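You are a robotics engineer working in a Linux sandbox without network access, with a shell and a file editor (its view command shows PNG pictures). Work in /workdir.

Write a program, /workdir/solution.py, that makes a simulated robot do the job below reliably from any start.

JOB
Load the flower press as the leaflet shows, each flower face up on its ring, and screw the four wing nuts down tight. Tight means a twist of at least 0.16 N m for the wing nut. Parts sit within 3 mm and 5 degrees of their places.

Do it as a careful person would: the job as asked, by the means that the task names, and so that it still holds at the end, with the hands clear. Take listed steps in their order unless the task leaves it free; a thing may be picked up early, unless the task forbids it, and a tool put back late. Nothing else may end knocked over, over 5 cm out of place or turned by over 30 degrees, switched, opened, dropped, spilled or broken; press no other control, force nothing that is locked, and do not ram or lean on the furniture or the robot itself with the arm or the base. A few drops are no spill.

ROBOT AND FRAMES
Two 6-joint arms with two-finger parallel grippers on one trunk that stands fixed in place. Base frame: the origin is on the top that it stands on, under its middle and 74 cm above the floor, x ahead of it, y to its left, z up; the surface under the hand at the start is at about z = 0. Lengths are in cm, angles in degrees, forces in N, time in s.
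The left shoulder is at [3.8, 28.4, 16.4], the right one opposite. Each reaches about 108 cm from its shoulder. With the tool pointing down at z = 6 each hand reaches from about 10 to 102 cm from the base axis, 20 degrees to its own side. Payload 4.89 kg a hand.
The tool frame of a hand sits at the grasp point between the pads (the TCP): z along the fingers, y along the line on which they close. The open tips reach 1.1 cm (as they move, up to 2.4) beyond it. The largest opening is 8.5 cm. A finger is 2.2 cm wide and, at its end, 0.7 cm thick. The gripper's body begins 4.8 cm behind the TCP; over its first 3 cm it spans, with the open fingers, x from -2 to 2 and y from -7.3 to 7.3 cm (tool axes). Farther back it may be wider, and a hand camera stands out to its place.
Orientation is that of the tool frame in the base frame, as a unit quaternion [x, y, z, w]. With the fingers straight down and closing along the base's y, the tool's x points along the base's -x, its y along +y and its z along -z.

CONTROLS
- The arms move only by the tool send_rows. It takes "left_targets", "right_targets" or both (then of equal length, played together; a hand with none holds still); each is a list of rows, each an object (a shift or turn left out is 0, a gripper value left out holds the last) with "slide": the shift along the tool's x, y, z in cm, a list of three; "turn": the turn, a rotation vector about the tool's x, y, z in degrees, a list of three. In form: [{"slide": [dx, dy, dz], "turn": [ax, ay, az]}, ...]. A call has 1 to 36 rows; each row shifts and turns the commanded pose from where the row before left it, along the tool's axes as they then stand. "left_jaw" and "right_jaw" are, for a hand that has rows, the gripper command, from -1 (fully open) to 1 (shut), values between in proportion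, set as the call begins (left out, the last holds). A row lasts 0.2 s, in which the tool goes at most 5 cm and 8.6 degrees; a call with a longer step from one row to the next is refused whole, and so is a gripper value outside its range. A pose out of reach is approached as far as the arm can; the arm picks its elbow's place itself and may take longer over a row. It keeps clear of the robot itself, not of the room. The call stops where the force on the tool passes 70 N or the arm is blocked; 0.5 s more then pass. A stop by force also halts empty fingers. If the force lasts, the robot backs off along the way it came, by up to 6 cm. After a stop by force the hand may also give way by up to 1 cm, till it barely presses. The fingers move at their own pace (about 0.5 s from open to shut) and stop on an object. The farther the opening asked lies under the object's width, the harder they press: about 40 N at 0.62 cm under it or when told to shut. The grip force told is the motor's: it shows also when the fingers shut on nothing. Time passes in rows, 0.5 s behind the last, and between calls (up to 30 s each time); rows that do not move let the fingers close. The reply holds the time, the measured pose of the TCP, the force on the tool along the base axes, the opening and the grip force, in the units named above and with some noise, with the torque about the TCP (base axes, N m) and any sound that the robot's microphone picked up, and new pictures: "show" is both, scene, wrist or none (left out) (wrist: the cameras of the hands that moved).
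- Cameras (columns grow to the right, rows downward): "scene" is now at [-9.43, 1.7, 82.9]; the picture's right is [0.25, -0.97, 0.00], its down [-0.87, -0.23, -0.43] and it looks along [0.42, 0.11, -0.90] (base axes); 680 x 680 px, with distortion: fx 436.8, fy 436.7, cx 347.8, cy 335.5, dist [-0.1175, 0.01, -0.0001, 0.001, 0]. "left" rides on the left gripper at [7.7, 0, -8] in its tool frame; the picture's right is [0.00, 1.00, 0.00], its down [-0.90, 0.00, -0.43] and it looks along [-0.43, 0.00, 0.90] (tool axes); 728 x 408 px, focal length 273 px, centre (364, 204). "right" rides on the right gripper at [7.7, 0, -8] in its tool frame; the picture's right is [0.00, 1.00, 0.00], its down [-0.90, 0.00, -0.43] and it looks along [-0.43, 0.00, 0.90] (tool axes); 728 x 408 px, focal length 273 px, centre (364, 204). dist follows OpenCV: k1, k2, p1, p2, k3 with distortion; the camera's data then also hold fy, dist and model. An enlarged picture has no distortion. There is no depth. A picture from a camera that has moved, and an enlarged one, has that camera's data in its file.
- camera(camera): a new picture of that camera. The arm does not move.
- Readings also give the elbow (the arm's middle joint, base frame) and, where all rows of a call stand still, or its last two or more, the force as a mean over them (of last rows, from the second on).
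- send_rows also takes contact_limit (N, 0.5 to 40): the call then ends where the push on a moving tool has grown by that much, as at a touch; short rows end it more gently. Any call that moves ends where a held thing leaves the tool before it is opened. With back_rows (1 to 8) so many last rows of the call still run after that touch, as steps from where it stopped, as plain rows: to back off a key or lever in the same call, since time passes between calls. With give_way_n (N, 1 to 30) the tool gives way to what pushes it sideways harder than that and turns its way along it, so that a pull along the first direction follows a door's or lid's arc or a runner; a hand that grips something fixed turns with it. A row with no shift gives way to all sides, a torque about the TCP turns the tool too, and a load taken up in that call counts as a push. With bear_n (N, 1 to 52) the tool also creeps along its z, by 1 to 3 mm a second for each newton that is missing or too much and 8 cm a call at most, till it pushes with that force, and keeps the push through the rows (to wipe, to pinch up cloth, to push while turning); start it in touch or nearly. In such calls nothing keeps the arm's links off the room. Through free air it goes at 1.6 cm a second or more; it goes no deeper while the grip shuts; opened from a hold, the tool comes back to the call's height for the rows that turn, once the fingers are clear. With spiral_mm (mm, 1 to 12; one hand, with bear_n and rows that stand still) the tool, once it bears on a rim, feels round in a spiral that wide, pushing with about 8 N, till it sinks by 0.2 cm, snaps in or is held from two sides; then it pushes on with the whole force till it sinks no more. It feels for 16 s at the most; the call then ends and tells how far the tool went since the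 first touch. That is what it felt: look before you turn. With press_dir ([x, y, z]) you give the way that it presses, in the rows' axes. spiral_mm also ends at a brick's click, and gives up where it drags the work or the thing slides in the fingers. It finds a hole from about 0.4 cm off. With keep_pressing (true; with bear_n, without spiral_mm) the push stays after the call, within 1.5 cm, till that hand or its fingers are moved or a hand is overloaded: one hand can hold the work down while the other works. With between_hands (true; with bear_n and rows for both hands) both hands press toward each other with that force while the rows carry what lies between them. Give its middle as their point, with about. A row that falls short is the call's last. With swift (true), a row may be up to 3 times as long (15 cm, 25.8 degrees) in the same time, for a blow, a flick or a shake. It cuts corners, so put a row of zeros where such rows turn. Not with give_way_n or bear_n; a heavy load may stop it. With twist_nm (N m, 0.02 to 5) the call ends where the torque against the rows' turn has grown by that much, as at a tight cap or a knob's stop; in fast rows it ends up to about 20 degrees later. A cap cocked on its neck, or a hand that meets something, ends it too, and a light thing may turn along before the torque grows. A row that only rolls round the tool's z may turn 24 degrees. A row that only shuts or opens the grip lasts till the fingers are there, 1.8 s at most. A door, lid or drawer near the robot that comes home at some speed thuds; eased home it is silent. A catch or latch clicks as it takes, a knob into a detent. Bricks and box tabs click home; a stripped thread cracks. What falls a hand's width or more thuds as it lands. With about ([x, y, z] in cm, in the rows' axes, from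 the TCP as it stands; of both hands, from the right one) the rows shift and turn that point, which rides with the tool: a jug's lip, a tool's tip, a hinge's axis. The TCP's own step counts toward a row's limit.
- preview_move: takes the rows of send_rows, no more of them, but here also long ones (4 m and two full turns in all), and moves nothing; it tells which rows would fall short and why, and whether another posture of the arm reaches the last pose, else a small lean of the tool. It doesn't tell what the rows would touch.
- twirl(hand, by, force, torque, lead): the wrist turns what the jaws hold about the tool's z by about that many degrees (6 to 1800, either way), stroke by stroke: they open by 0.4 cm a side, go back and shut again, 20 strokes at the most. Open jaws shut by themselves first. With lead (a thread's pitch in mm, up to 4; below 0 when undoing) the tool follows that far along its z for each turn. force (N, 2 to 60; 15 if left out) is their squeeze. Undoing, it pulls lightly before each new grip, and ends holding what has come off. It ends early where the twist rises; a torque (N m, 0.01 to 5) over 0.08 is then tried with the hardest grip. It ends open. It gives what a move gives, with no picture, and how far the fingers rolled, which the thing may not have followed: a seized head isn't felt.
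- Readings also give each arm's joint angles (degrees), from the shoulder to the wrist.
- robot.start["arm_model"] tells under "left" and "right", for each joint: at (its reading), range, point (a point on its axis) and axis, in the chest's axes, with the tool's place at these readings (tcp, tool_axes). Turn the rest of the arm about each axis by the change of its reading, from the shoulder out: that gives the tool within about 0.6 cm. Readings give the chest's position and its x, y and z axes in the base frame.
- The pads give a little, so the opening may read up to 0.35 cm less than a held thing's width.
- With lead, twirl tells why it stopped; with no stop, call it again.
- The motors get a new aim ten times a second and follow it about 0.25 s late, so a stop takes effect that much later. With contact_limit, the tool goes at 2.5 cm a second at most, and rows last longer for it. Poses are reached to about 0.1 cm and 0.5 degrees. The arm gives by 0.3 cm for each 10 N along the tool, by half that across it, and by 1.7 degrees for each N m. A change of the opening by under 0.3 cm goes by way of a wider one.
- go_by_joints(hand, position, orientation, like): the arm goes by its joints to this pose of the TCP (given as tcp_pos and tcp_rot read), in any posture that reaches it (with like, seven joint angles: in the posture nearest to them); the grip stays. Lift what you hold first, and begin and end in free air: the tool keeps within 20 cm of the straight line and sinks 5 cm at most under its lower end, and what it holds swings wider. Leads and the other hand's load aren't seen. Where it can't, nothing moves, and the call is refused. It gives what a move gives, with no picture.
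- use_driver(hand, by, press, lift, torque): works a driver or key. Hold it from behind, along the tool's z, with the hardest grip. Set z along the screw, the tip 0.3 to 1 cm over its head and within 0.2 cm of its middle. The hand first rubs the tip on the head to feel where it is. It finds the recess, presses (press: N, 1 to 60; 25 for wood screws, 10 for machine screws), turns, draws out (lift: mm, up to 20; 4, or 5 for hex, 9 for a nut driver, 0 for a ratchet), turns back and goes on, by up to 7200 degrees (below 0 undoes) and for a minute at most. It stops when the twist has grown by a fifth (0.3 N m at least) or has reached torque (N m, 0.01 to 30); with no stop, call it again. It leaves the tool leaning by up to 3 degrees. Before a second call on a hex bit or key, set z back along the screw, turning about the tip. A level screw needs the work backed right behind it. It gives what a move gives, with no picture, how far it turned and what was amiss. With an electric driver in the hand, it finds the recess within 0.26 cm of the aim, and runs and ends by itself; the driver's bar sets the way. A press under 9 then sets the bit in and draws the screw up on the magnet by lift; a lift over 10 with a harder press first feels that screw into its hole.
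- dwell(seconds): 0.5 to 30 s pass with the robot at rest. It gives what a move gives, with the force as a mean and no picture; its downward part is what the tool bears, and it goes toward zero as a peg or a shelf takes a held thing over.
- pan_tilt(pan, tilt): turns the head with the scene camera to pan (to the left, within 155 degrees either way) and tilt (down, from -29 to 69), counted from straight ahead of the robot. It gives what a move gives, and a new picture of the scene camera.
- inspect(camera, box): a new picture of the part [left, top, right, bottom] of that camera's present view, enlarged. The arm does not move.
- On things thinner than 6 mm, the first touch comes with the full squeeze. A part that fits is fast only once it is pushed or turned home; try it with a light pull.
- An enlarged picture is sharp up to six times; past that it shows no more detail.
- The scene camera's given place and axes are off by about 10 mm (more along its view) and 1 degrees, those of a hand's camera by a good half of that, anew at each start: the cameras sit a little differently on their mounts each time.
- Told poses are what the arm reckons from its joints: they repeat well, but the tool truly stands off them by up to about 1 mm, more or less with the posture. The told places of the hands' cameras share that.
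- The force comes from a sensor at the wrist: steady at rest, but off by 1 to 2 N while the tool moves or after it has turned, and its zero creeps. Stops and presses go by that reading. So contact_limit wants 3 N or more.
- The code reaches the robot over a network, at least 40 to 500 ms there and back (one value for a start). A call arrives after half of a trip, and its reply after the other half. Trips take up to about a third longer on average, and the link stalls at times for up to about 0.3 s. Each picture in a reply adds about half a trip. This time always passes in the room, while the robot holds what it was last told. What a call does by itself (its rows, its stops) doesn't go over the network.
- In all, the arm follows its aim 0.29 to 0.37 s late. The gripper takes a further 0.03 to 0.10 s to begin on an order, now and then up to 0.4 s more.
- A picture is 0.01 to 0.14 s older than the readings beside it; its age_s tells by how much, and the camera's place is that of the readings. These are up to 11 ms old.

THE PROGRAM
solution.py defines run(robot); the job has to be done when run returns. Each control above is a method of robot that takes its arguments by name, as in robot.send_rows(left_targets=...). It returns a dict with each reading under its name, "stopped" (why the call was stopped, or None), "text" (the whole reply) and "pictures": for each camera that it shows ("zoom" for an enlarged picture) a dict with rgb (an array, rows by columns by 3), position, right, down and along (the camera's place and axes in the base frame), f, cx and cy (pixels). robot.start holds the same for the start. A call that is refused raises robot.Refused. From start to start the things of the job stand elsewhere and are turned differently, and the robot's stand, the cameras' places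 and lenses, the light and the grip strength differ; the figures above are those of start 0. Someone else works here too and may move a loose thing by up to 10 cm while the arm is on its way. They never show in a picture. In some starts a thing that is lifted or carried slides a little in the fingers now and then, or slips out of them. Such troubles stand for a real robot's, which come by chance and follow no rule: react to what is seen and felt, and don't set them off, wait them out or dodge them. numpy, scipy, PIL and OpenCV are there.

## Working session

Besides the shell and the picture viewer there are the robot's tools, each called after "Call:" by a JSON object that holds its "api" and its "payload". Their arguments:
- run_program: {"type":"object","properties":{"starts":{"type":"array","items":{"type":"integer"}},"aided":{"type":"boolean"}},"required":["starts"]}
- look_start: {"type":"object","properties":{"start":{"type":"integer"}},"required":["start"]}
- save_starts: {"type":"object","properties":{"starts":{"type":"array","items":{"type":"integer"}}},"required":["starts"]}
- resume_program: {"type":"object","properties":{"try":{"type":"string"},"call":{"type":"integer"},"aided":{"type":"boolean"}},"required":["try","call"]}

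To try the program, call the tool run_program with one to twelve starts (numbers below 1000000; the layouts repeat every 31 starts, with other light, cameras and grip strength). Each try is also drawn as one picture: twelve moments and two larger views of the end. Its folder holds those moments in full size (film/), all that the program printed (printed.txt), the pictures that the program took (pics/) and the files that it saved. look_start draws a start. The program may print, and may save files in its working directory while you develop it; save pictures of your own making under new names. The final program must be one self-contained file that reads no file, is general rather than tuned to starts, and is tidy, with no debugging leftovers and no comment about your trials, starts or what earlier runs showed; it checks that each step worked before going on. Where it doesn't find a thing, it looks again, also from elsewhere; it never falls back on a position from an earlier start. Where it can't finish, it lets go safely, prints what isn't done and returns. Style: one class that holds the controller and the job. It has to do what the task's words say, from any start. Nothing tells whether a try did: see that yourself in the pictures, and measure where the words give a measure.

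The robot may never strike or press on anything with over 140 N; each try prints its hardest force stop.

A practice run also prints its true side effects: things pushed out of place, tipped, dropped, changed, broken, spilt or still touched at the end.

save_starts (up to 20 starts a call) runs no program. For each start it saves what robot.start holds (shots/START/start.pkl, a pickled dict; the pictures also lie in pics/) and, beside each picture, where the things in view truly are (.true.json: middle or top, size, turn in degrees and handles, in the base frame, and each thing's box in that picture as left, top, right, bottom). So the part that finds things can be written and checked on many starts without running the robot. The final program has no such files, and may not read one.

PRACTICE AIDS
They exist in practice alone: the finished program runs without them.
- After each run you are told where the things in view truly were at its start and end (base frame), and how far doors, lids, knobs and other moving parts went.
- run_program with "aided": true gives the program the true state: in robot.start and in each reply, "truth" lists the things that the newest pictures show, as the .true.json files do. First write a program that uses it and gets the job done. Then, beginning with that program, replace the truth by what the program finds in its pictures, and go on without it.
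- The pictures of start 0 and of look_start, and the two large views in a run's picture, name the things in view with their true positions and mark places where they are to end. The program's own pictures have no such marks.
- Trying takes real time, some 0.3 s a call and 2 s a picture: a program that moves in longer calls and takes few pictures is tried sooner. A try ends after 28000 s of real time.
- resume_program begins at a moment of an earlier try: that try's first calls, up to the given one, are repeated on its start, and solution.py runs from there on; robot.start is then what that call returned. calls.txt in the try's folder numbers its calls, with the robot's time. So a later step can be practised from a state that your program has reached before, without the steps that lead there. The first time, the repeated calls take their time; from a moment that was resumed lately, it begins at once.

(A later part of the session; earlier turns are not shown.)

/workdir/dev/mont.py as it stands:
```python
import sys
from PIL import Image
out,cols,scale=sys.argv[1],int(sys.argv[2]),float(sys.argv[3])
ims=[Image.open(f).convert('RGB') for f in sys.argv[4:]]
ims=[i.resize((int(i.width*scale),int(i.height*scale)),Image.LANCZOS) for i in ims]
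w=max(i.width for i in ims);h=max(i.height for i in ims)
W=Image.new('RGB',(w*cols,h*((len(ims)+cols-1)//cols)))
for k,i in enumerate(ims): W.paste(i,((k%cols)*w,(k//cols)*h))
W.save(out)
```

Call:
{"api": "run_program", "payload": {"starts": [42,104,135,36,94,67,71,72,75,65]}}

```text
start 42: the program ran to its end; ended at 679 s after 601 calls; force stops 0; side effects: none; picture: runs/060_start42/film.png
truly, at the start (base frame, cm): blotter pad middle [24.1, -1.5, 2.9], turned -59.0 degrees; blotter pad middle [15.8, 19.8, 2.9], turned -102.0 degrees; blotter pad middle [46.9, 8.6, 2.9], turned -61.0 degrees; daisy head middle [46.2, -7.4, 2.3], turned -89.0 degrees; daisy head middle [46.3, -14.6, 2.3], turned -89.0 degrees; daisy head middle [46.4, -21.8, 2.3], turned -89.0 degrees; daisy head middle [46.5, -29.0, 2.3], turned -89.0 degrees; gerbera head middle [46.5, -37.0, 2.3], turned -89.0 degrees; press top board middle [30.4, -35.5, 4.6], turned -94.0 degrees; washer middle [25.8, -55.8, 1.9], turned -91.0 degrees; washer middle [30.8, -55.9, 1.9], turned -91.0 degrees; washer middle [35.8, -56.0, 1.9], turned -91.0 degrees; washer middle [40.8, -56.1, 1.9], turned -91.0 degrees; wing nut middle [17.0, -29.2, 1.0], turned -36.0 degrees; wing nut middle [20.7, -48.6, 1.0], turned 29.0 degrees; wing nut middle [43.2, -48.6, 1.0], turned -83.0 degrees
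truly, at the end (base frame, cm): blotter pad middle [30.7, -17.0, 4.5], turned -90.0 degrees; blotter pad middle [30.5, -16.9, 3.3], turned 0.0 degrees; blotter pad middle [30.5, -17.0, 2.1], turned -180.0 degrees; daisy head middle [27.6, -19.9, 2.7], turned -76.0 degrees; daisy head middle [33.4, -13.9, 2.7], turned -76.0 degrees; press top board middle [30.5, -17.0, 7.0], turned -90.0 degrees; washer middle [26.0, -7.1, 0.1], turned 99.0 degrees; washer middle [24.3, -23.2, 6.2], turned -44.0 degrees; washer middle [36.7, -10.8, 6.2], turned -43.0 degrees; washer middle [36.7, -23.2, 6.2], turned -59.0 degrees; wing nut middle [17.0, -29.2, 1.0], turned -36.0 degrees; wing nut middle [20.7, -48.6, 1.0], turned 29.0 degrees; wing nut middle [43.2, -48.6, 1.0], turned -83.0 degrees; wing nut middle [54.4, -55.0, 1.0], turned 107.0 degrees
Trying again: the washer did not come along
Trying again: the washer has slipped out
Trying again: no hand has room to grip a washer
Trying again: no hand has room to grip a washer
Trying again: no hand has room to grip a washer
Stopped: no hand has room to grip a washer. Not done: the washers, putting on the wing nuts, tightening wing nut 1, tightening wing nut 2, tightening wing nut 3, tightening wing nut 4.

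start 104: the program ran to its end; ended at 1046 s after 870 calls; force stops 0; side effects: none; picture: runs/060_start104/film.png
truly, at the start (base frame, cm): blotter pad middle [24.1, -1.5, 2.9], turned -59.0 degrees; blotter pad middle [15.8, 19.8, 2.9], turned -102.0 degrees; blotter pad middle [46.9, 8.6, 2.9], turned -61.0 degrees; daisy head middle [46.2, -7.4, 2.3], turned -89.0 degrees; daisy head middle [46.3, -14.6, 2.3], turned -89.0 degrees; daisy head middle [46.4, -21.8, 2.3], turned -89.0 degrees; daisy head middle [46.5, -29.0, 2.3], turned -89.0 degrees; gerbera head middle [46.5, -37.0, 2.3], turned -89.0 degrees; press top board middle [30.4, -35.5, 4.6], turned -94.0 degrees; washer middle [30.8, -55.9, 1.9], turned -91.0 degrees; washer middle [35.8, -56.0, 1.9], turned -91.0 degrees; washer middle [40.8, -56.1, 1.9], turned -91.0 degrees; wing nut middle [43.2, -48.6, 1.0], turned -83.0 degrees; wing nut middle [54.4, -55.0, 1.0], turned 107.0 degrees; parts board middle [33.3, -58.7, 0.9], turned -91.0 degrees; leaflet middle [62.1, -26.5, 13.3], turned -92.0 degrees
truly, at the end (base frame, cm): blotter pad middle [30.4, -17.0, 3.3], turned 0.0 degrees; blotter pad middle [30.5, -17.0, 2.1], turned -180.0 degrees; press top board middle [30.5, -17.0, 7.0], turned -90.0 degrees; washer middle [24.3, -10.8, 6.2], turned -44.0 degrees; washer middle [36.7, -23.2, 6.2], turned -58.0 degrees; washer middle [36.7, -10.8, 6.2], turned -44.0 degrees; washer middle [24.3, -23.2, 6.2], turned -44.0 degrees; wing nut middle [36.7, -23.2, 8.1], turned 117.0 degrees; wing nut middle [32.8, -44.0, 0.7], turned 145.0 degrees; wing nut middle [36.7, -10.8, 8.1], turned -134.0 degrees; wing nut middle [24.3, -23.2, 8.1], turned -133.0 degrees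; rest block middle [30.4, -35.5, 1.3], turned -94.0 degrees; parts board middle [33.3, -58.7, 0.9], turned -91.0 degrees; clay plant pot middle [63.0, 35.0, 7.0], turned -90.0 degrees; leaflet middle [62.1, -26.5, 13.3], turned -92.0 degrees
Trying again: the head camera does not see the held pad
Trying again: the gerbera has slipped out
Trying again: the washer did not come along
Trying again: the nut has slipped out
Trying again: a nut is not where it was
Trying again: a nut is not where it was
Trying again: a nut is not where it was
Trying again: a nut is not where it was
Trying again: a nut is not where it was
Trying again: a nut is not where it was
Trying again: a nut is not where it was
Trying again: a nut is not where it was
Stopped: a nut is not where it was. Not done: putting on the wing nuts, tightening wing nut 1, tightening wing nut 2, tightening wing nut 3, tightening wing nut 4.

start 135: the program ran to its end; ended at 1821 s after 1344 calls; force stops 0; side effects: none; picture: runs/060_start135/film.png
truly, at the start (base frame, cm): blotter pad middle [24.1, -1.5, 2.9], turned -59.0 degrees; blotter pad middle [15.8, 19.8, 2.9], turned -102.0 degrees; blotter pad middle [46.9, 8.6, 2.9], turned -61.0 degrees; daisy head middle [46.2, -7.4, 2.3], turned -89.0 degrees; daisy head middle [46.3, -14.6, 2.3], turned -89.0 degrees; daisy head middle [46.4, -21.8, 2.3], turned -89.0 degrees; daisy head middle [46.5, -29.0, 2.3], turned -89.0 degrees; gerbera head middle [46.5, -37.0, 2.3], turned -89.0 degrees; press top board middle [30.4, -35.5, 4.6], turned -94.0 degrees; washer middle [25.8, -55.8, 1.9], turned -91.0 degrees; washer middle [30.8, -55.9, 1.9], turned -91.0 degrees; washer middle [35.8, -56.0, 1.9], turned -91.0 degrees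; washer middle [40.8, -56.1, 1.9], turned -91.0 degrees; wing nut middle [20.7, -48.6, 1.0], turned 29.0 degrees; wing nut middle [43.2, -48.6, 1.0], turned -83.0 degrees; wing nut middle [54.4, -55.0, 1.0], turned 107.0 degrees
truly, at the end (base frame, cm): blotter pad middle [30.7, -17.0, 4.5], turned -90.0 degrees; blotter pad middle [30.4, -17.0, 3.3], turned 0.0 degrees; blotter pad middle [30.5, -17.0, 2.1], turned -180.0 degrees; daisy head middle [27.5, -19.9, 2.7], turned -76.0 degrees; daisy head middle [33.3, -14.0, 2.7], turned -76.0 degrees; press top board middle [30.5, -17.0, 7.0], turned -90.0 degrees; washer middle [24.3, -10.8, 6.2], turned -31.0 degrees; washer middle [36.7, -23.2, 6.2], turned -58.0 degrees; washer middle [36.6, -10.8, 6.2], turned -45.0 degrees; washer middle [24.2, -23.2, 6.2], turned -44.0 degrees; wing nut middle [24.3, -10.8, 7.3], turned 70.0 degrees; wing nut middle [36.7, -23.2, 7.3], turned 40.0 degrees; wing nut middle [36.7, -10.8, 7.3], turned -126.0 degrees; wing nut middle [24.3, -23.2, 7.3], turned -125.0 degrees; rest block middle [30.4, -35.5, 1.3], turned -94.0 degrees; parts board middle [33.3, -58.7, 0.9], turned -91.0 degrees
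Trying again: the washer did not come along
The press is loaded and its four wing nuts are tight.

start 36: the program ran to its end; ended at 899 s after 841 calls; force stops 0; side effects: none; picture: runs/060_start36/film.png
truly, at the start (base frame, cm): blotter pad middle [15.4, 21.7, 2.9], turned -102.0 degrees; blotter pad middle [25.7, 46.0, 2.9], turned -118.0 degrees; blotter pad middle [53.2, 28.7, 2.9], turned -83.0 degrees; daisy head middle [46.0, 13.8, 2.3], turned -90.0 degrees; daisy head middle [46.0, 6.6, 2.3], turned -90.0 degrees; daisy head middle [46.0, -0.6, 2.3], turned -90.0 degrees; daisy head middle [46.0, -7.8, 2.3], turned -90.0 degrees; gerbera head middle [46.0, -15.8, 2.3], turned -90.0 degrees; press top board middle [32.3, -13.5, 4.6], turned -101.0 degrees; washer middle [28.7, -31.7, 1.9], turned -93.0 degrees; washer middle [33.7, -32.0, 1.9], turned -93.0 degrees; washer middle [38.7, -32.2, 1.9], turned -93.0 degrees; washer middle [43.7, -32.4, 1.9], turned -93.0 degrees; wing nut middle [42.4, -38.4, 1.8], turned -129.0 degrees; wing nut middle [18.8, 0.4, 1.0], turned 38.0 degrees; wing nut middle [11.3, -17.4, 1.0], turned -125.0 degrees
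truly, at the end (base frame, cm): blotter pad middle [30.3, 3.1, 2.1], turned -90.0 degrees; blotter pad middle [30.4, 3.2, 3.3], turned -90.0 degrees; press top board middle [30.4, 3.1, 7.0], turned -90.0 degrees; washer middle [34.4, -3.8, 6.2], turned -165.0 degrees; washer middle [24.3, -3.1, 6.2], turned -27.0 degrees; washer middle [36.7, 9.3, 6.2], turned -18.0 degrees; washer middle [40.0, -4.4, 0.1], turned -83.0 degrees; wing nut middle [42.4, -38.4, 1.8], turned -129.0 degrees; wing nut middle [18.8, 0.4, 1.0], turned 38.0 degrees; wing nut middle [11.3, -17.4, 1.0], turned -125.0 degrees; wing nut middle [35.8, -46.1, 1.0], turned 25.0 degrees; rest block middle [25.7, 46.0, 1.3], turned -118.0 degrees; parts board middle [36.1, -34.9, 0.9], turned -93.0 degrees; clay plant pot middle [63.0, 55.0, 7.0], turned -90.0 degrees
Trying again: the washer does not go over its bolt
Trying again: the washer does not go over its bolt
Trying again: the washer did not come along
Trying again: the washer did not come along
Trying again: the washer did not come along
Trying again: the washer did not come along
Trying again: the washer did not come along
Stopped: the washer did not come along. Not done: the washers, putting on the wing nuts, tightening wing nut 1, tightening wing nut 2, tightening wing nut 3, tightening wing nut 4.

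start 94: the program ran to its end; ended at 2207 s after 1348 calls; force stops 0; side effects: none; picture: runs/060_start94/film.png
truly, at the start (base frame, cm): blotter pad middle [21.0, 21.7, 2.9], turned -108.0 degrees; blotter pad middle [27.1, 46.5, 2.9], turned -72.0 degrees; blotter pad middle [49.8, 29.8, 2.9], turned -77.0 degrees; daisy head middle [45.7, 9.2, 2.3], turned -86.0 degrees; daisy head middle [46.2, 2.0, 2.3], turned -86.0 degrees; daisy head middle [46.6, -5.2, 2.3], turned -86.0 degrees; daisy head middle [47.1, -12.4, 2.3], turned -86.0 degrees; gerbera head middle [47.6, -20.4, 2.3], turned -86.0 degrees; press top board middle [17.8, -13.2, 4.6], turned -108.0 degrees; washer middle [32.1, -34.3, 1.9], turned -100.0 degrees; washer middle [37.0, -35.1, 1.9], turned -100.0 degrees; washer middle [41.9, -36.0, 1.9], turned -100.0 degrees; washer middle [46.9, -36.8, 1.9], turned -100.0 degrees; wing nut middle [34.1, -16.5, 1.0], turned -32.0 degrees; wing nut middle [25.5, -43.7, 1.0], turned 125.0 degrees; leaflet middle [62.2, -2.2, 13.3], turned -89.0 degrees
truly, at the end (base frame, cm): blotter pad middle [30.4, 3.0, 2.1], turned -90.0 degrees; blotter pad middle [30.5, 3.0, 4.5], turned -90.0 degrees; blotter pad middle [30.5, 3.0, 3.3], turned -90.0 degrees; daisy head middle [33.4, 5.9, 2.7], turned -101.0 degrees; press top board middle [30.5, 2.9, 7.0], turned -90.0 degrees; washer middle [36.7, 9.2, 6.2], turned -30.0 degrees; washer middle [24.4, -3.2, 6.2], turned -25.0 degrees; washer middle [36.6, -3.2, 6.2], turned -38.0 degrees; washer middle [24.3, 9.3, 6.2], turned -19.0 degrees; wing nut middle [36.7, 9.2, 7.3], turned 68.0 degrees; wing nut middle [36.7, -3.2, 7.3], turned 60.0 degrees; wing nut middle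 [24.3, 9.2, 7.3], turned -58.0 degrees; wing nut middle [24.3, -3.2, 7.3], turned 73.0 degrees; rest block middle [27.1, 46.5, 1.3], turned -72.0 degrees; parts board middle [39.0, -38.3, 0.9], turned -100.0 degrees; clay plant pot middle [63.0, 55.0, 7.0], turned -90.0 degrees
Trying again: the right hand has no clear way to [ 36. -45.  40.]
Trying again: a nut is not where it was
The press is loaded and its four wing nuts are tight.

start 67: the program ran to its end; ended at 1866 s after 1378 calls; force stops 0; side effects: none; picture: runs/060_start67/film.png
truly, at the start (base frame, cm): blotter pad middle [15.4, 21.7, 2.9], turned -102.0 degrees; blotter pad middle [25.7, 46.0, 2.9], turned -118.0 degrees; blotter pad middle [53.2, 28.7, 2.9], turned -83.0 degrees; daisy head middle [46.0, 13.8, 2.3], turned -90.0 degrees; daisy head middle [46.0, 6.6, 2.3], turned -90.0 degrees; daisy head middle [46.0, -0.6, 2.3], turned -90.0 degrees; daisy head middle [46.0, -7.8, 2.3], turned -90.0 degrees; gerbera head middle [46.0, -15.8, 2.3], turned -90.0 degrees; press top board middle [32.2, -13.5, 4.6], turned -101.0 degrees; washer middle [28.7, -31.7, 1.9], turned -93.0 degrees; washer middle [33.7, -32.0, 1.9], turned -93.0 degrees; washer middle [38.7, -32.2, 1.9], turned -93.0 degrees; washer middle [43.7, -32.4, 1.9], turned -93.0 degrees; wing nut middle [42.4, -38.4, 1.8], turned -129.0 degrees; wing nut middle [18.8, 0.4, 1.0], turned 38.0 degrees; wing nut middle [11.2, -17.4, 1.0], turned -125.0 degrees
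truly, at the end (base frame, cm): blotter pad middle [30.5, 3.1, 3.3], turned -90.0 degrees; blotter pad middle [30.4, 3.1, 4.5], turned -91.0 degrees; blotter pad middle [30.5, 3.2, 2.1], turned -90.0 degrees; daisy head middle [27.6, 0.2, 2.7], turned 166.0 degrees; daisy head middle [33.4, 0.2, 2.7], turned -76.0 degrees; press top board middle [30.5, 2.9, 7.0], turned -90.0 degrees; washer middle [24.3, 9.2, 6.2], turned -24.0 degrees; washer middle [24.3, -3.3, 6.2], turned -29.0 degrees; washer middle [36.8, 9.2, 6.2], turned -34.0 degrees; washer middle [36.7, -3.3, 6.2], turned -41.0 degrees; wing nut middle [36.7, 9.2, 7.3], turned -113.0 degrees; wing nut middle [24.3, 9.2, 7.3], turned 78.0 degrees; wing nut middle [24.3, -3.2, 7.3], turned -58.0 degrees; wing nut middle [36.7, -3.2, 7.3], turned 59.0 degrees; rest block middle [25.7, 46.0, 1.3], turned -118.0 degrees; parts board middle [36.0, -34.9, 0.9], turned -93.0 degrees
Trying again: a nut is not where it was
The press is loaded and its four wing nuts are tight.

start 71: the program ran to its end; ended at 2593 s after 1851 calls; force stops 0; side effects: none; picture: runs/060_start71/film.png
truly, at the start (base frame, cm): blotter pad middle [22.6, 27.9, 2.9], turned -83.0 degrees; blotter pad middle [21.5, 50.7, 2.9], turned -73.0 degrees; blotter pad middle [44.1, 36.6, 2.9], turned -58.0 degrees; daisy head middle [44.5, 21.2, 2.3], turned -90.0 degrees; daisy head middle [44.4, 14.0, 2.3], turned -90.0 degrees; daisy head middle [44.4, 6.8, 2.3], turned -90.0 degrees; daisy head middle [44.4, -0.4, 2.3], turned -90.0 degrees; gerbera head middle [44.4, -8.4, 2.3], turned -90.0 degrees; press top board middle [20.6, -11.6, 4.6], turned -72.0 degrees; washer middle [25.4, -28.1, 1.9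], turned -92.0 degrees; washer middle [30.4, -28.3, 1.9], turned -92.0 degrees; washer middle [35.4, -28.5, 1.9], turned -92.0 degrees; washer middle [40.3, -28.7, 1.9], turned -92.0 degrees; wing nut middle [46.8, -37.0, 1.0], turned 167.0 degrees; wing nut middle [34.4, -6.0, 1.0], turned -166.0 degrees; wing nut middle [38.7, -19.4, 1.0], turned -21.0 degrees
truly, at the end (base frame, cm): blotter pad middle [30.4, 8.0, 4.5], turned -90.0 degrees; blotter pad middle [30.5, 8.0, 2.1], turned -90.0 degrees; blotter pad middle [30.5, 8.0, 3.3], turned -90.0 degrees; daisy head middle [27.5, 11.0, 2.7], turned -105.0 degrees; daisy head middle [33.5, 10.8, 2.7], turned 165.0 degrees; press top board middle [30.5, 7.9, 7.0], turned -90.0 degrees; washer middle [24.3, 14.1, 6.2], turned -144.0 degrees; washer middle [36.7, 1.8, 6.2], turned -32.0 degrees; washer middle [24.3, 1.8, 6.2], turned -21.0 degrees; washer middle [36.7, 14.2, 6.2], turned -26.0 degrees; wing nut middle [36.7, 1.8, 7.3], turned -117.0 degrees; wing nut middle [24.3, 14.2, 7.3], turned 131.0 degrees; wing nut middle [36.7, 14.2, 7.3], turned -40.0 degrees; wing nut middle [24.3, 1.8, 7.3], turned -55.0 degrees; rest block middle [44.1, 36.6, 1.3], turned -58.0 degrees; parts board middle [32.7, -31.2, 0.9], turned -92.0 degrees
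The press is loaded and its four wing nuts are tight.

start 72: the program ran to its end; ended at 1659 s after 1274 calls; force stops 0; side effects: none; picture: runs/060_start72/film.png
truly, at the start (base frame, cm): blotter pad middle [23.9, 25.0, 2.9], turned -91.0 degrees; blotter pad middle [28.3, 43.6, 2.9], turned -105.0 degrees; blotter pad middle [49.8, 28.7, 2.9], turned -89.0 degrees; daisy head middle [42.4, 12.0, 2.3], turned -88.0 degrees; daisy head middle [42.6, 4.9, 2.3], turned -88.0 degrees; daisy head middle [42.8, -2.3, 2.3], turned -88.0 degrees; daisy head middle [43.0, -9.5, 2.3], turned -88.0 degrees; gerbera head middle [43.3, -17.5, 2.3], turned -88.0 degrees; press top board middle [21.7, -19.2, 4.6], turned -88.0 degrees; washer middle [30.0, -32.2, 1.9], turned -90.0 degrees; washer middle [35.0, -32.2, 1.9], turned -90.0 degrees; washer middle [40.0, -32.2, 1.9], turned -90.0 degrees; wing nut middle [35.7, -16.0, 1.0], turned 98.0 degrees; wing nut middle [20.8, -5.9, 1.0], turned 68.0 degrees; wing nut middle [47.1, -42.0, 1.0], turned 31.0 degrees; leaflet middle [61.5, -3.9, 13.3], turned -88.0 degrees
truly, at the end (base frame, cm): blotter pad middle [30.6, 3.0, 4.5], turned -90.0 degrees; blotter pad middle [30.5, 3.1, 2.1], turned -90.0 degrees; blotter pad middle [30.5, 3.0, 3.3], turned 0.0 degrees; daisy head middle [27.6, 5.8, 2.7], turned -133.0 degrees; daisy head middle [27.6, 0.1, 2.7], turned 167.0 degrees; press top board middle [30.6, 3.1, 7.0], turned -90.0 degrees; washer middle [24.4, 9.2, 6.2], turned -152.0 degrees; washer middle [36.8, -3.2, 6.2], turned -38.0 degrees; washer middle [36.8, 9.2, 6.2], turned -32.0 degrees; washer middle [24.3, -3.2, 6.2], turned -25.0 degrees; wing nut middle [36.7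, 9.2, 7.3], turned 143.0 degrees; wing nut middle [24.3, 9.2, 7.3], turned 84.0 degrees; wing nut middle [24.3, -3.2, 7.3], turned 76.0 degrees; wing nut middle [36.7, -3.2, 7.3], turned -118.0 degrees; rest block middle [28.3, 43.6, 1.3], turned -105.0 degrees; parts board middle [32.5, -35.0, 0.9], turned -90.0 degrees
Trying again: the way to a nut is blocked
The press is loaded and its four wing nuts are tight.

start 75: the program ran to its end; ended at 1555 s after 1301 calls; force stops 0; side effects: none; picture: runs/060_start75/film.png
truly, at the start (base frame, cm): blotter pad middle [16.0, 20.0, 2.9], turned -78.0 degrees; blotter pad middle [38.1, 50.7, 2.9], turned -90.0 degrees; blotter pad middle [50.6, 33.1, 2.9], turned -83.0 degrees; daisy head middle [43.8, 19.3, 2.3], turned -83.0 degrees; daisy head middle [44.7, 12.2, 2.3], turned -83.0 degrees; daisy head middle [45.6, 5.0, 2.3], turned -83.0 degrees; daisy head middle [46.5, -2.1, 2.3], turned -83.0 degrees; gerbera head middle [47.5, -10.1, 2.3], turned -83.0 degrees; press top board middle [29.9, -11.7, 4.6], turned -87.0 degrees; washer middle [19.8, -30.2, 1.9], turned -102.0 degrees; washer middle [24.7, -31.3, 1.9], turned -102.0 degrees; washer middle [29.6, -32.3, 1.9], turned -102.0 degrees; washer middle [34.5, -33.4, 1.9], turned -102.0 degrees; wing nut middle [50.1, -27.2, 1.0], turned 48.0 degrees; wing nut middle [8.9, -5.5, 1.0], turned -88.0 degrees; wing nut middle [37.7, -23.7, 1.0], turned -167.0 degrees
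truly, at the end (base frame, cm): blotter pad middle [30.6, 8.0, 2.1], turned 0.0 degrees; blotter pad middle [30.5, 8.1, 3.3], turned -90.0 degrees; blotter pad middle [30.5, 8.0, 4.5], turned 90.0 degrees; daisy head middle [33.6, 11.0, 2.7], turned 172.0 degrees; daisy head middle [33.4, 5.0, 2.7], turned -98.0 degrees; press top board middle [30.5, 8.0, 7.0], turned -90.0 degrees; washer middle [24.3, 14.2, 6.2], turned -147.0 degrees; washer middle [36.7, 1.8, 6.2], turned -142.0 degrees; washer middle [24.3, 1.8, 6.2], turned -22.0 degrees; wing nut middle [24.3, 1.8, 7.3], turned 70.0 degrees; wing nut middle [24.3, 14.2, 7.3], turned -103.0 degrees; wing nut middle [36.7, 14.2, 7.3], turned 144.0 degrees; wing nut middle [36.7, 1.8, 7.3], turned 61.0 degrees; rest block middle [38.1, 50.7, 1.3], turned -90.0 degrees; parts board middle [26.6, -34.5, 0.9], turned -102.0 degrees; rest block middle [50.6, 33.1, 1.3], turned -83.0 degrees
The press is loaded and its four wing nuts are tight.

start 65: the program ran to its end; ended at 2996 s after 2199 calls; force stops 0; side effects: none; picture: runs/060_start65/film.png
truly, at the start (base frame, cm): blotter pad middle [19.7, 20.2, 2.9], turned -107.0 degrees; blotter pad middle [23.6, 46.1, 2.9], turned -57.0 degrees; blotter pad middle [46.6, 33.3, 2.9], turned -107.0 degrees; daisy head middle [45.2, 15.1, 2.3], turned -90.0 degrees; daisy head middle [45.2, 7.9, 2.3], turned -90.0 degrees; daisy head middle [45.3, 0.7, 2.3], turned -90.0 degrees; daisy head middle [45.3, -6.5, 2.3], turned -90.0 degrees; gerbera head middle [45.4, -14.5, 2.3], turned -90.0 degrees; press top board middle [32.7, -14.3, 4.6], turned -87.0 degrees; washer middle [26.4, -30.3, 1.9], turned -90.0 degrees; washer middle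 [31.4, -30.4, 1.9], turned -90.0 degrees; washer middle [36.4, -30.4, 1.9], turned -90.0 degrees; washer middle [41.4, -30.4, 1.9], turned -90.0 degrees; wing nut middle [46.1, -21.2, 1.0], turned -21.0 degrees; wing nut middle [16.0, -9.0, 1.0], turned 30.0 degrees; wing nut middle [32.0, -42.5, 1.0], turned 82.0 degrees
truly, at the end (base frame, cm): blotter pad middle [30.5, 3.0, 2.1], turned -90.0 degrees; blotter pad middle [30.4, 3.0, 3.3], turned 0.0 degrees; blotter pad middle [30.4, 3.0, 4.5], turned 0.0 degrees; daisy head middle [27.5, 0.1, 2.7], turned -104.0 degrees; daisy head middle [33.4, 5.9, 2.7], turned -104.0 degrees; press top board middle [30.6, 3.0, 7.0], turned -90.0 degrees; washer middle [24.3, 9.2, 6.2], turned -151.0 degrees; washer middle [24.3, -3.2, 6.2], turned -25.0 degrees; washer middle [36.7, 9.2, 6.2], turned -31.0 degrees; washer middle [36.7, -3.2, 6.2], turned -27.0 degrees; wing nut middle [36.7, 9.2, 7.3], turned -50.0 degrees; wing nut middle [24.3, -3.2, 7.3], turned -61.0 degrees; wing nut middle [24.3, 9.2, 7.3], turned -54.0 degrees; wing nut middle [36.7, -3.2, 7.3], turned 135.0 degrees; rest block middle [23.6, 46.1, 1.3], turned -57.0 degrees; parts board middle [33.9, -33.2, 0.9], turned -90.0 degrees
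Trying again: a nut is not where it was
The press is loaded and its four wing nuts are tight.
```

```bash
cd /workdir; cp -r src dev/src_060; cp solution.py dev/solution_060.py; for n in 42 104 36; do echo "=== $n"; grep -vE 'preview|brass|sight|stroke' runs/060_start$n/log.txt | awk '/checkpoint s7/{f=1} f' | cut -c1-190 | head -90; done
```

```text
=== 42
[436s #376] checkpoint s7
[438s #380] bolts [np.float64(0.71), np.float64(0.72), np.float64(0.72), np.float64(0.7)]
[438s #381] pick washer right [ 35.98 -56.03   2.  ] washer 358.619 0 1.5 0
[444s #387] locate washer [ 35.93 -56.04   1.95] miss 0.041
[452s #392] gripped right [35.93, -56.05, 3.71] F [0.5, -0.1, -0.3] T [0.01, 0.08, 0.01] w 2.4 20.9 
[453s #394] in hand washer 0.833 [ 0.06 -0.02  0.    0.    0.    0.  ]
[453s #394] held at [-0.05 -0.01  1.76] -0.05
[458s #398] tip 0.857 [ 0.02 -0.04  0.  ]
[460s #400] in hand washer 0.931 [ 0.02  0.   -0.    0.    0.   -0.  ]
[460s #400] held at [-0.06 -0.01  1.78] -0.014
[466s #404] threaded washer 0.897
[471s #410] bolts [np.float64(0.01), np.float64(0.73), np.float64(0.71), np.float64(0.7)]
[471s #411] pick washer right [ 30.97 -55.92   2.  ] washer 358.619 0 1.5 0
[477s #417] locate washer [ 30.91 -55.92   2.01] miss 0.008
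[484s #422] gripped right [30.89, -55.95, 3.75] F [0.5, 0.2, -0.3] T [-0.04, 0.06, -0.01] w 2.4 23.0 
[485s #424] in hand washer 0.889 [ 0.04 -0.05 -0.   -0.    0.    0.  ]
[485s #424] held at [-0.05 -0.01  1.75] -0.04
[489s #428] tip 0.934 [-0.02  0.05  0.  ]
[490s #430] in hand washer 0.903 [ 0.    0.02  0.   -0.    0.    0.  ]
[490s #430] held at [-0.06 -0.01  1.75] -0.004
[498s #436] threaded washer 0.914
[503s #442] bolts [np.float64(0.01), np.float64(0.0), np.float64(0.71), np.float64(0.69)]
[503s #443] pick washer right [ 40.89 -56.32   2.  ] washer 358.619 0 1.5 0
[509s #449] locate washer [ 40.91 -56.14   2.04] miss 0.009
[518s #456] gripped right [40.94, -56.1, 3.75] F [-0.2, 0.0, 0.5] T [0.0, -0.03, -0.04] w 2.4 23.0 
[519s #458] in hand washer 0.958 [-0.    0.05 -0.   -0.    0.   -0.  ]
[519s #458] held at [ 0.05 -0.01  1.71] 0.007
[523s #462] tip 0.808 [ 0.02 -0.03  0.  ]
[524s #464] in hand washer 0.972 [-0.01  0.02  0.    0.    0.   -0.  ]
[524s #464] held at [ 0.05 -0.01  1.7 ] 0.002
[532s #470] threaded washer 1.064
[537s #476] bolts [np.float64(0.01), np.float64(0.01), np.float64(0.01), np.float64(0.7)]
[537s #477] pick washer right [ 25.98 -55.8    2.  ] washer 358.619 -20 1.5 0
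[543s #483] locate washer [ 25.9  -55.83   1.98] miss 0.0
[550s #488] gripped right [26.28, -55.87, 3.95] F [0.1, -0.1, 0.4] T [0.02, -0.01, -0.02] w 2.4 23.6 
[551s #490] in hand washer 0.153 [-0.03  0.16  0.    0.    0.    0.  ]
[551s #490] SETBACK the washer did not come along
[551s #491] in hand washer 0.139 [-0.01  0.17  0.    0.    0.    0.  ]
[568s #506] bolts [np.float64(0.01), np.float64(0.01), np.float64(0.01), np.float64(0.7)]
[568s #507] pick washer right [ 25.93 -55.92   2.  ] washer 358.619 -50 1.5 0
[574s #513] locate washer [ 25.94 -55.88   2.04] miss 0.017
[584s #519] gripped right [27.07, -55.92, 3.82] F [0.3, 0.1, -0.6] T [-0.01, 0.09, 0.01] w 2.4 21.0 
[586s #521] in hand washer 1.0 [-0.02 -0.04  0.    0.    0.   -0.  ]
[586s #521] held at [-0.62 -0.02  2.06] 0.024
[587s #525] in hand washer 0.958 [ 0.   -0.02  0.    0.    0.    0.  ]
[587s #525] held at [-0.6  -0.02  2.04] 0.019
[593s #530] pick washer right [ 30.95 -55.88   2.02] washer 358.619 0 1.5 0
[598s #536] locate washer [ 30.99 -55.95   2.  ] miss 0.026
[605s #541] gripped right [30.98, -55.99, 3.77] F [0.1, 0.2, 0.3] T [-0.03, 0.01, 0.0] w 2.4 20.4 
[606s #543] in hand washer 0.917 [ 0.01 -0.06 -0.   -0.   -0.    0.  ]
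[606s #543] held at [-0.05 -0.01  1.76] -0.042
[611s #547] tip 0.915 [-0.03  0.    0.  ]
[613s #548] SETBACK the washer has slipped out
[621s #559] bolts [np.float64(0.01), np.float64(0.0), np.float64(0.0), np.float64(0.69)]
[621s #559] SETBACK no hand has room to grip a washer
[640s #573] bolts [np.float64(0.01), np.float64(0.0), np.float64(0.01), np.float64(0.7)]
[640s #573] SETBACK no hand has room to grip a washer
[650s #584] bolts [np.float64(0.01), np.float64(0.0), np.float64(0.01), np.float64(0.7)]
[650s #584] SETBACK no hand has room to grip a washer
[659s #595] bolts [np.float64(0.01), np.float64(0.01), np.float64(0.01), np.float64(0.7)]
[659s #595] Traceback (most recent call last):
  File "solution.py", line 1808, in work
    steps[0][1]()
    ~~~~~~~~~~~^^
  File "solution.py", line 1788, in fill
    self.require(any(self.attempt(put_next) for _ in range(4 + TRIES)), "the parts do not stay in their places")
                 ~~~^^^^^^^^^^^^^^^^^^^^^^^^^^^^^^^^^^^^^^^^^^^^^^^^^^
  File "solution.py", line 1788, in <genexpr>
    self.require(any(self.attempt(put_next) for _ in range(4 + TRIES)), "the parts do not stay in their places")
                     ~~~~~~~~~~~~^^^^^^^^^^
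  File "solution.py", line 1778, in attempt
    return step(*arguments)
  File "solution.py", line 1785, in put_next
    put(empty[0])
    ~~~^^^^^^^^^^
  File "solution.py", line 1642, in lay_washer
    hand = self.pick("washer")
  File "solution.py", line 1447, in pick
    plan = self.plan_pick(self.strays(kind, place)[:1] or self.stock(kind))
  File "solution.py", line 1322, in plan_pick
    raise RuntimeError(f"no hand has room to grip a {things[0].kind}")
RuntimeError: no hand has room to grip a washer

=== 104
[531s #428] checkpoint s7
[534s #432] bolts [np.float64(0.72), np.float64(0.73), np.float64(0.72), np.float64(0.7)]
[534s #433] pick washer right [ 35.86 -55.89   2.  ] washer 358.855 0 1.5 0
[540s #439] locate washer [ 35.86 -55.93   2.04] miss 0.053
[547s #444] gripped right [35.87, -55.94, 3.8] F [0.8, 0.2, -0.8] T [-0.01, 0.08, 0.01] w 2.39 11.4 
[549s #446] in hand washer 0.861 [-0.  0.  0. -0.  0.  0.]
[549s #446] held at [-0.    0.02  1.74] -0.02
[554s #450] tip 0.798 [ 0.05 -0.04  0.  ]
[555s #452] in hand washer 0.958 [-0.01  0.03 -0.   -0.   -0.   -0.  ]
[555s #452] held at [0.01 0.01 1.72] 0.016
[563s #458] threaded washer 0.993
[568s #464] bolts [np.float64(0.01), np.float64(0.73), np.float64(0.72), np.float64(0.69)]
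[568s #465] pick washer right [ 40.77 -55.9    2.  ] washer 358.855 0 1.5 0
[575s #471] locate washer [ 40.86 -56.03   2.01] miss 0.03
[582s #476] gripped right [40.82, -56.02, 3.83] F [-0.3, 0.5, -0.5] T [-0.08, -0.04, 0.0] w 2.39 11.0 
[584s #478] in hand washer 0.944 [0.02 0.04 0.   0.   0.   0.  ]
[584s #478] held at [-0.07  0.01  1.8 ] -0.031
[588s #482] tip 0.868 [0.02 0.03 0.  ]
[589s #484] in hand washer 0.931 [-0.02  0.02  0.    0.   -0.    0.  ]
[589s #484] held at [-0.07  0.01  1.79] 0.002
[597s #490] pushing again 0.264
[599s #491] threaded washer 1.024
[604s #497] bolts [np.float64(0.01), np.float64(0.0), np.float64(0.72), np.float64(0.7)]
[604s #498] pick washer right [ 31.   -55.77   2.  ] washer 358.855 0 1.5 0
[611s #504] locate washer [ 30.9  -55.82   1.89] miss 0.046
[618s #509] gripped right [30.97, -55.81, 3.66] F [-0.1, 0.1, -0.2] T [-0.04, -0.01, 0.01] w 2.39 11.8 
[619s #511] in hand washer 0.944 [0.07 0.05 0.   0.   0.   0.  ]
[619s #511] held at [-0.01  0.01  1.74] -0.085
[623s #515] tip 0.815 [ 0.05 -0.03  0.  ]
[625s #517] in hand washer 1.0 [-0.02  0.01 -0.    0.    0.   -0.  ]
[625s #517] held at [-0.01  0.01  1.73] 0.005
[631s #521] threaded washer 0.942
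[636s #527] bolts [np.float64(0.01), np.float64(0.0), np.float64(0.02), np.float64(0.7)]
[636s #528] pick washer right [ 26.02 -55.67   2.  ] washer 358.855 -20 1.5 0
[643s #534] locate washer [ 25.9  -55.68   1.97] miss 0.009
[651s #539] gripped right [26.34, -55.67, 3.93] F [0.0, 0.3, -0.3] T [-0.05, 0.04, 0.0] w 2.39 11.3 
[653s #541] in hand washer 0.264 [-0.03  0.03 -0.   -0.    0.   -0.  ]
[653s #541] SETBACK the washer did not come along
[653s #542] in hand washer 0.278 [-0.04  0.03  0.   -0.    0.   -0.  ]
[671s #557] bolts [np.float64(0.01), np.float64(0.0), np.float64(0.01), np.float64(0.69)]
[671s #558] pick washer right [ 25.9  -55.63   2.  ] washer 358.855 -50 1.5 0
[677s #564] locate washer [ 25.94 -55.66   2.1 ] miss 0.02
[686s #569] gripped right [27.03, -55.61, 3.89] F [0.8, -0.2, -0.3] T [0.02, 0.1, -0.01] w 2.39 11.5 
[688s #571] in hand washer 0.861 [-0.06  0.08  0.    0.   -0.    0.  ]
[688s #571] held at [-0.62 -0.    2.01] 0.039
[690s #575] in hand washer 0.861 [-0.03 -0.04  0.    0.    0.    0.  ]
[690s #575] held at [-0.63 -0.    2.02] -0.009
[696s #580] pick washer right [ 30.93 -55.82   2.1 ] washer 358.855 0 1.5 0
[700s #586] locate washer [ 30.92 -55.82   1.97] miss 0.019
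[708s #591] gripped right [30.88, -55.81, 3.75] F [0.0, 0.9, -0.1] T [-0.15, 0.0, 0.02] w 2.39 11.2 
[709s #593] in hand washer 0.958 [ 0.05  0.01  0.    0.    0.   -0.  ]
[709s #593] held at [-0.08  0.01  1.8 ] -0.052
[714s #597] tip 0.845 [ 0.05 -0.02  0.  ]
[716s #599] in hand washer 0.958 [ 0.01  0.01  0.    0.   -0.    0.  ]
[716s #599] held at [-0.1   0.01  1.78] -0.028
[721s #602] threaded washer 0.946
[726s #608] bolts [np.float64(0.01), np.float64(0.0), np.float64(0.01), np.float64(0.01)]
[726s #608] checkpoint s8
[727s #613] pick nut right [ 43.07 -48.41   1.  ] nut 92.0 0 1.5 0
[733s #619] locate nut [ 43.15 -48.45   0.95] miss 0.029
[740s #624] gripped right [43.11, -48.41, 2.57] F [-0.3, -0.4, 0.3] T [0.05, -0.06, 0.01] w 1.57 14.7 
[742s #626] in hand nut 0.782 [ 0.04  0.06  0.    0.    0.   -0.  ]
[742s #626] held at [0.01 0.01 1.62] -0.037
[746s #630] tip 0.785 [ 0.03 -0.04  0.  ]
[748s #632] in hand nut 0.798 [-0.    0.03  0.    0.    0.    0.  ]
[748s #632] held at [0.01 0.01 1.6 ] 0.003
[755s #637] threaded nut 0.628
[760s #644] pick nut right [ 53.79 -53.96   1.  ] nut 294.7 0 1.5 0
[767s #650] locate nut [ 54.45 -54.92   1.  ] miss 0.007
[774s #655] gripped right [54.45, -54.9, 2.63] F [-0.1, -0.5, -0.1] T [0.06, -0.02, -0.01] w 1.57 14.2 
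[776s #657] in hand nut 0.804 [ 0.03 -0.01  0.    0.   -0.    0.  ]
[776s #657] held at [-0.05  0.02  1.63] -0.022
[780s #661] tip 0.848 [ 0.06 -0.03  0.  ]
[782s #663] in hand nut 0.807 [-0.02  0.    0.    0.    0.    0.  ]
[782s #663] held at [-0.08  0.01  1.64] -0.022
[788s #666] threaded nut 0.654
[792s #673] pick nut right [ 20.83 -48.51   1.  ] nut 9.697 -35 1.5 0
[799s #679] locate nut [ 20.68 -48.47   0.88] miss 0.026
[809s #684] gripped right [21.45, -48.43, 2.68] F [0.0, 0.0, -0.7] T [-0.01, 0.06, 0.0] w 1.48 13.2 
[810s #686] in hand nut 0.645 [ 0.02 -0.04  0.   -0.   -0.   -0.  ]
[810s #686] held at [-0.39  0.01  1.88] 0.002
[813s #689] SETBACK the nut has slipped out
[823s #701] pick nut right [ 33.14 -43.17   1.  ] nut 340.734 0 0.362 0
[828s #704] SETBACK a nut is not where it was
[838s #716] pick nut right [ 32.97 -43.74   1.  ] nut 322.904 0 1.143 0
[844s #719] SETBACK a nut is not where it was
[869s #734] pick nut left [ 32.98 -43.72   1.  ] nut 144.909 0 0.699 145
[879s #738] SETBACK a nut is not where it was
[902s #753] pick nut left [ 17.21 -29.22   1.  ] nut 142.158 0 0.344 90
[909s #759] locate nut [ 17.06 -29.13   0.97] miss 0.008
=== 36
[417s #379] checkpoint s7
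[419s #383] bolts [np.float64(0.7), np.float64(0.7), np.float64(0.7), np.float64(0.68)]
[423s #386] pick washer right [ 38.63 -31.9    2.  ] washer -2.619 0 1.5 0
[428s #392] locate washer [ 38.66 -32.09   2.  ] miss 0.02
[435s #397] gripped right [38.64, -32.12, 3.76] F [0.1, -0.3, 0.5] T [0.02, 0.0, 0.01] w 2.41 23.5 
[436s #399] in hand washer 0.875 [-0.02 -0.02  0.    0.    0.   -0.  ]
[436s #399] held at [-0.03  0.06  1.74] 0.006
[441s #403] tip 0.776 [ 0.03 -0.03  0.  ]
[443s #405] in hand washer 0.931 [ 0.08 -0.   -0.    0.    0.   -0.  ]
[443s #405] held at [-0.11  0.05  1.75] -0.082
[448s #409] threaded washer 0.944
[453s #415] bolts [np.float64(0.02), np.float64(0.74), np.float64(0.73), np.float64(0.72)]
[453s #416] pick washer right [ 33.67 -31.76   2.  ] washer -2.619 0 1.5 0
[459s #422] locate washer [ 33.67 -31.85   2.02] miss 0.016
[466s #427] gripped right [33.66, -31.87, 3.8] F [-0.1, -0.2, 0.5] T [0.04, -0.02, 0.0] w 2.41 20.2 
[468s #429] in hand washer 0.958 [-0.02  0.03  0.    0.    0.    0.  ]
[468s #429] held at [0.01 0.06 1.79] 0.01
[471s #433] tip 0.832 [ 0.02 -0.03  0.  ]
[473s #435] in hand washer 0.931 [ 0.04 -0.02  0.    0.   -0.    0.  ]
[473s #435] held at [-0.02  0.05  1.82] -0.031
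[478s #438] threaded washer 0.994
[482s #444] bolts [np.float64(0.02), np.float64(0.01), np.float64(0.73), np.float64(0.73)]
[482s #445] pick washer right [ 43.61 -32.15   2.  ] washer -2.619 0 1.5 0
[488s #451] locate washer [ 43.66 -32.32   2.05] miss 0.005
[495s #456] gripped right [43.68, -32.33, 3.78] F [0.6, -0.4, -0.1] T [0.06, 0.08, 0.0] w 2.41 23.1 
[497s #458] in hand washer 0.931 [ 0.01  0.04  0.   -0.    0.   -0.  ]
[497s #458] held at [0.02 0.05 1.74] -0.001
[500s #462] tip 0.759 [ 0.03 -0.02  0.  ]
[502s #464] in hand washer 0.514 [ 0.23  0.    0.   -0.    0.   -0.  ]
[502s #464] held at [-0.21  0.06  1.75] -0.234
[510s #470] threaded washer 0.802
[514s #476] bolts [np.float64(0.02), np.float64(0.01), np.float64(0.62), np.float64(0.72)]
[514s #477] pick washer right [ 28.6  -31.53   2.  ] washer -2.619 0 -0.901 0
[520s #483] locate washer [ 28.68 -31.64   1.94] miss 0.0
[527s #488] gripped right [28.74, -31.59, 3.74] F [1.0, 0.0, 0.5] T [-0.01, 0.16, -0.01] w 2.41 20.5 
[529s #490] in hand washer 0.917 [ 0.1   0.06  0.    0.    0.   -0.  ]
[529s #490] held at [-0.04  0.05  1.8 ] -0.095
[532s #494] tip 0.798 [ 0.02 -0.02  0.  ]
[534s #496] in hand washer 0.861 [ 0.04 -0.02  0.   -0.   -0.    0.  ]
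[534s #496] held at [-0.07  0.05  1.85] -0.028
[541s #502] threaded washer 0.035
[542s #504] in hand washer 0.833 [ 0.05  0.01  0.   -0.   -0.    0.  ]
[542s #504] held at [-0.2   0.07  1.99] -0.038
[548s #510] pushing again 0.207
[550s #511] threaded washer 0.217
[551s #513] in hand washer 0.764 [ 0.04 -0.01  0.   -0.   -0.    0.  ]
[551s #513] held at [-0.22  0.07  2.  ] -0.02
[557s #519] pushing again 0.235
[559s #520] threaded washer 0.255
[560s #522] in hand washer 0.736 [ 0.03 -0.01  0.   -0.    0.   -0.  ]
[560s #522] held at [-0.26  0.07  2.03] -0.034
[566s #527] pushing again 0.31
[568s #528] threaded washer 0.32
[568s #530] in hand washer 0.722 [ 0.03 -0.02  0.    0.   -0.   -0.  ]
[568s #530] held at [-0.28  0.07  2.04] -0.02
[576s #536] pushing again 0.301
[577s #537] threaded washer 0.331
[578s #539] in hand washer 0.667 [ 0.06 -0.04 -0.   -0.    0.    0.  ]
[578s #539] held at [-0.32  0.06  2.06] -0.039
[584s #544] pushing again 0.34
[586s #545] threaded washer 0.39
[587s #546] SETBACK the washer does not go over its bolt
[587s #547] in hand washer 0.625 [ 0.05 -0.05  0.    0.   -0.   -0.  ]
[587s #547] held at [-0.35  0.06  2.08] -0.036
[605s #562] bolts [np.float64(0.01), np.float64(0.01), np.float64(0.6), np.float64(0.72)]
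[605s #563] pick washer right [ 28.68 -31.51   2.  ] washer -2.619 0 -0.901 0
[611s #569] locate washer [ 28.72 -31.54   2.02] miss 0.034
[618s #574] gripped right [28.74, -31.57, 3.74] F [0.3, 0.2, 0.7] T [-0.02, 0.04, 0.01] w 2.41 20.7 
[620s #576] in hand washer 1.0 [ 0.04  0.03  0.   -0.   -0.    0.  ]
[620s #576] held at [-0.02  0.06  1.74] -0.039
[623s #580] tip 0.771 [ 0.02 -0.02  0.  ]
[625s #582] in hand washer 0.903 [-0.   -0.02  0.    0.   -0.    0.  ]
[625s #582] held at [0.   0.05 1.71] 0.024
[631s #588] threaded washer -0.042
[632s #590] in hand washer 0.931 [ 0.03  0.04  0.   -0.   -0.   -0.  ]
[632s #590] held at [-0.16  0.05  1.91] -0.006
[636s #593] pushing again 0.157
[638s #594] threaded washer 0.177
[639s #596] in hand washer 0.903 [ 0.11  0.02 -0.   -0.   -0.   -0.  ]
[639s #596] held at [-0.22  0.06  1.93] -0.062
[643s #599] pushing again 0.213
[645s #600] threaded washer 0.233
[646s #602] in hand washer 0.806 [ 0.07 -0.01  0.   -0.    0.   -0.  ]
[646s #602] held at [-0.26  0.05  1.95] -0.038
[650s #605] pushing again 0.267
[652s #606] threaded washer 0.267
[652s #608] in hand washer 0.778 [ 0.05  0.03  0.    0.    0.   -0.  ]
[652s #608] held at [-0.28  0.05  1.97] -0.023
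[658s #612] pushing again 0.276
[659s #613] threaded washer 0.366
```

```bash
cd /workdir; cat dev/pm.py; python3 dev/pm.py 3 0.7 060_start36:458,462,464,476,494,496,504,513,546; grep -E '^#(45[6-9]|46[0-9]|47[0-3]) ' runs/060_start36/text.txt | cut -c1-330
```

```text
# pm.py cols scale run:call ...
import sys,subprocess
exec(open('/workdir/dev/off.py').read())
fs=[pic('runs/'+a.split(':')[0],int(c)) for a in sys.argv[3:] for c in a.split(':')[1].split(',')]
print(fs); subprocess.run(['python3','dev/mont.py','/tmp/m.png',*sys.argv[1:3],*fs])
['runs/060_start36/pics/501_zoom.png', 'runs/060_start36/pics/505_zoom.png', 'runs/060_start36/pics/507_zoom.png', 'runs/060_start36/pics/520_zoom.png', 'runs/060_start36/pics/538_zoom.png', 'runs/060_start36/pics/540_zoom.png', 'runs/060_start36/pics/549_zoom.png', 'runs/060_start36/pics/558_zoom.png', 'runs/060_start36/pics/585_zoom.png']
#456 send_rows {'right_targets': 1, 'right_jaw': 0.5647058823529412} r=[43.68, -32.33, 3.78] j=[-5.8, 3.1, 0.0, 138.9, 142.1, 89.9, -3.3] w=2.41 F=[0.6, -0.4, -0.1] left_mean force: [1.01, -0.5, -0.7] | right_mean force: [0.47, -0.15, -0.18] | right joints allow a turn about the tool's z of: [170.0, -170.0]
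#457 send_rows {'right_targets': 4} r=[43.65, -32.33, 7.77] j=[-5.8, -2.8, 0.0, 136.2, 133.4, 89.9, -3.3] w=2.41 F=[0.6, 0.0, -1.2] right joints allow a turn about the tool's z of: [170.0, -170.0]
#458 inspect {'camera': 'right', 'box': [266, 218, 456, 324]} 3.83 times; it has an f, cx and cy of its own
#459 preview_move {'right_targets': 17} r=None j=None w=None F=None every row is in reach
#460 preview_move {'right_targets': 15} r=None j=None w=None F=None every row is in reach
#461 send_rows {'right_targets': 13} r=[41.38, 2.91, 19.32] j=[38.1, 12.3, 0.0, 99.4, 111.9, 89.8, -13.8] w=2.41 F=[1.1, 3.7, 0.2] right joints allow a turn about the tool's z of: [180.0, -160.0]
#462 inspect {'camera': 'right', 'box': [303, 45, 424, 113]} 6.00 times; it has an f, cx and cy of its own
#463 send_rows {'right_targets': 4} r=[36.6, -3.12, 11.66] j=[36.2, 7.6, 0.0, 117.7, 125.4, 90.2, -15.3] w=2.38 F=[2.0, 3.8, 1.1] right joints allow a turn about the tool's z of: [190.0, -160.0]
#464 inspect {'camera': 'right', 'box': [267, 218, 457, 324]} 3.83 times; it has an f, cx and cy of its own
#465 send_rows {'right_targets': 2} r=[36.52, -3.35, 10.38] j=[36.0, 8.5, 0.0, 118.9, 127.4, 90.2, -15.4] w=2.38 F=[2.0, 4.3, 0.9] right joints allow a turn about the tool's z of: [190.0, -160.0]
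#466 send_rows {'right_targets': 1} r=[36.52, -3.35, 10.16] j=[36.0, 8.7, 0.0, 119.1, 127.8, 90.2, -15.5] w=2.38 F=[2.3, 3.5, 0.2] right joints allow a turn about the tool's z of: [190.0, -160.0]
#467 send_rows {'right_targets': 1} r=[36.51, -3.24, 10.06] j=[36.1, 8.9, 0.0, 119.0, 127.9, 90.2, -15.3] w=2.38 F=[2.3, 4.1, 1.0] right joints allow a turn about the tool's z of: [190.0, -160.0]
#468 send_rows {'right_targets': 1} r=[36.53, -3.36, 10.08] j=[36.0, 8.8, 0.0, 119.2, 128.0, 90.2, -15.5] w=2.38 F=[1.8, 3.5, 1.0] right joints allow a turn about the tool's z of: [190.0, -160.0]
#469 send_rows {'right_targets': 1} r=[36.51, -3.24, 10.15] j=[36.1, 8.8, 0.0, 119.0, 127.8, 90.2, -15.3] w=2.38 F=[1.2, 4.1, 1.2] right joints allow a turn about the tool's z of: [190.0, -160.0]
#470 send_rows {'right_targets': 12, 'contact_limit': 4} r=[36.54, -3.31, 8.85] j=[36.0, 10.1, 0.0, 119.9, 129.9, 90.1, -15.5] w=1.87 F=[0.5, -0.6, -0.6] right joints allow a turn about the tool's z of: [190.0, -160.0] | stopped in row 12 (right hand): the held thing left the tool; the commanded pose is now the measured one
#471 send_rows {'right_targets': 1, 'right_jaw': 0.24705882352941178} r=[36.54, -3.31, 8.84] j=[36.0, 10.1, 0.0, 119.9, 129.9, 90.1, -15.5] w=3.17 F=[0.5, -0.7, -0.6] left_mean force: [1.15, -0.05, -0.67] | right_mean force: [0.58, -0.76, -0.68] | right joints allow a turn about the tool's z of: [190.0, -160.0]
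#472 send_rows {'right_targets': 2} r=[36.55, -3.29, 12.8] j=[36.0, 6.4, 0.0, 117.0, 123.4, 90.1, -15.5] w=3.17 F=[-0.3, 0.2, -0.8] right joints allow a turn about the tool's z of: [190.0, -160.0]
#473 preview_move {'right_targets': 9} r=None j=None w=None F=None every row is in reach
```

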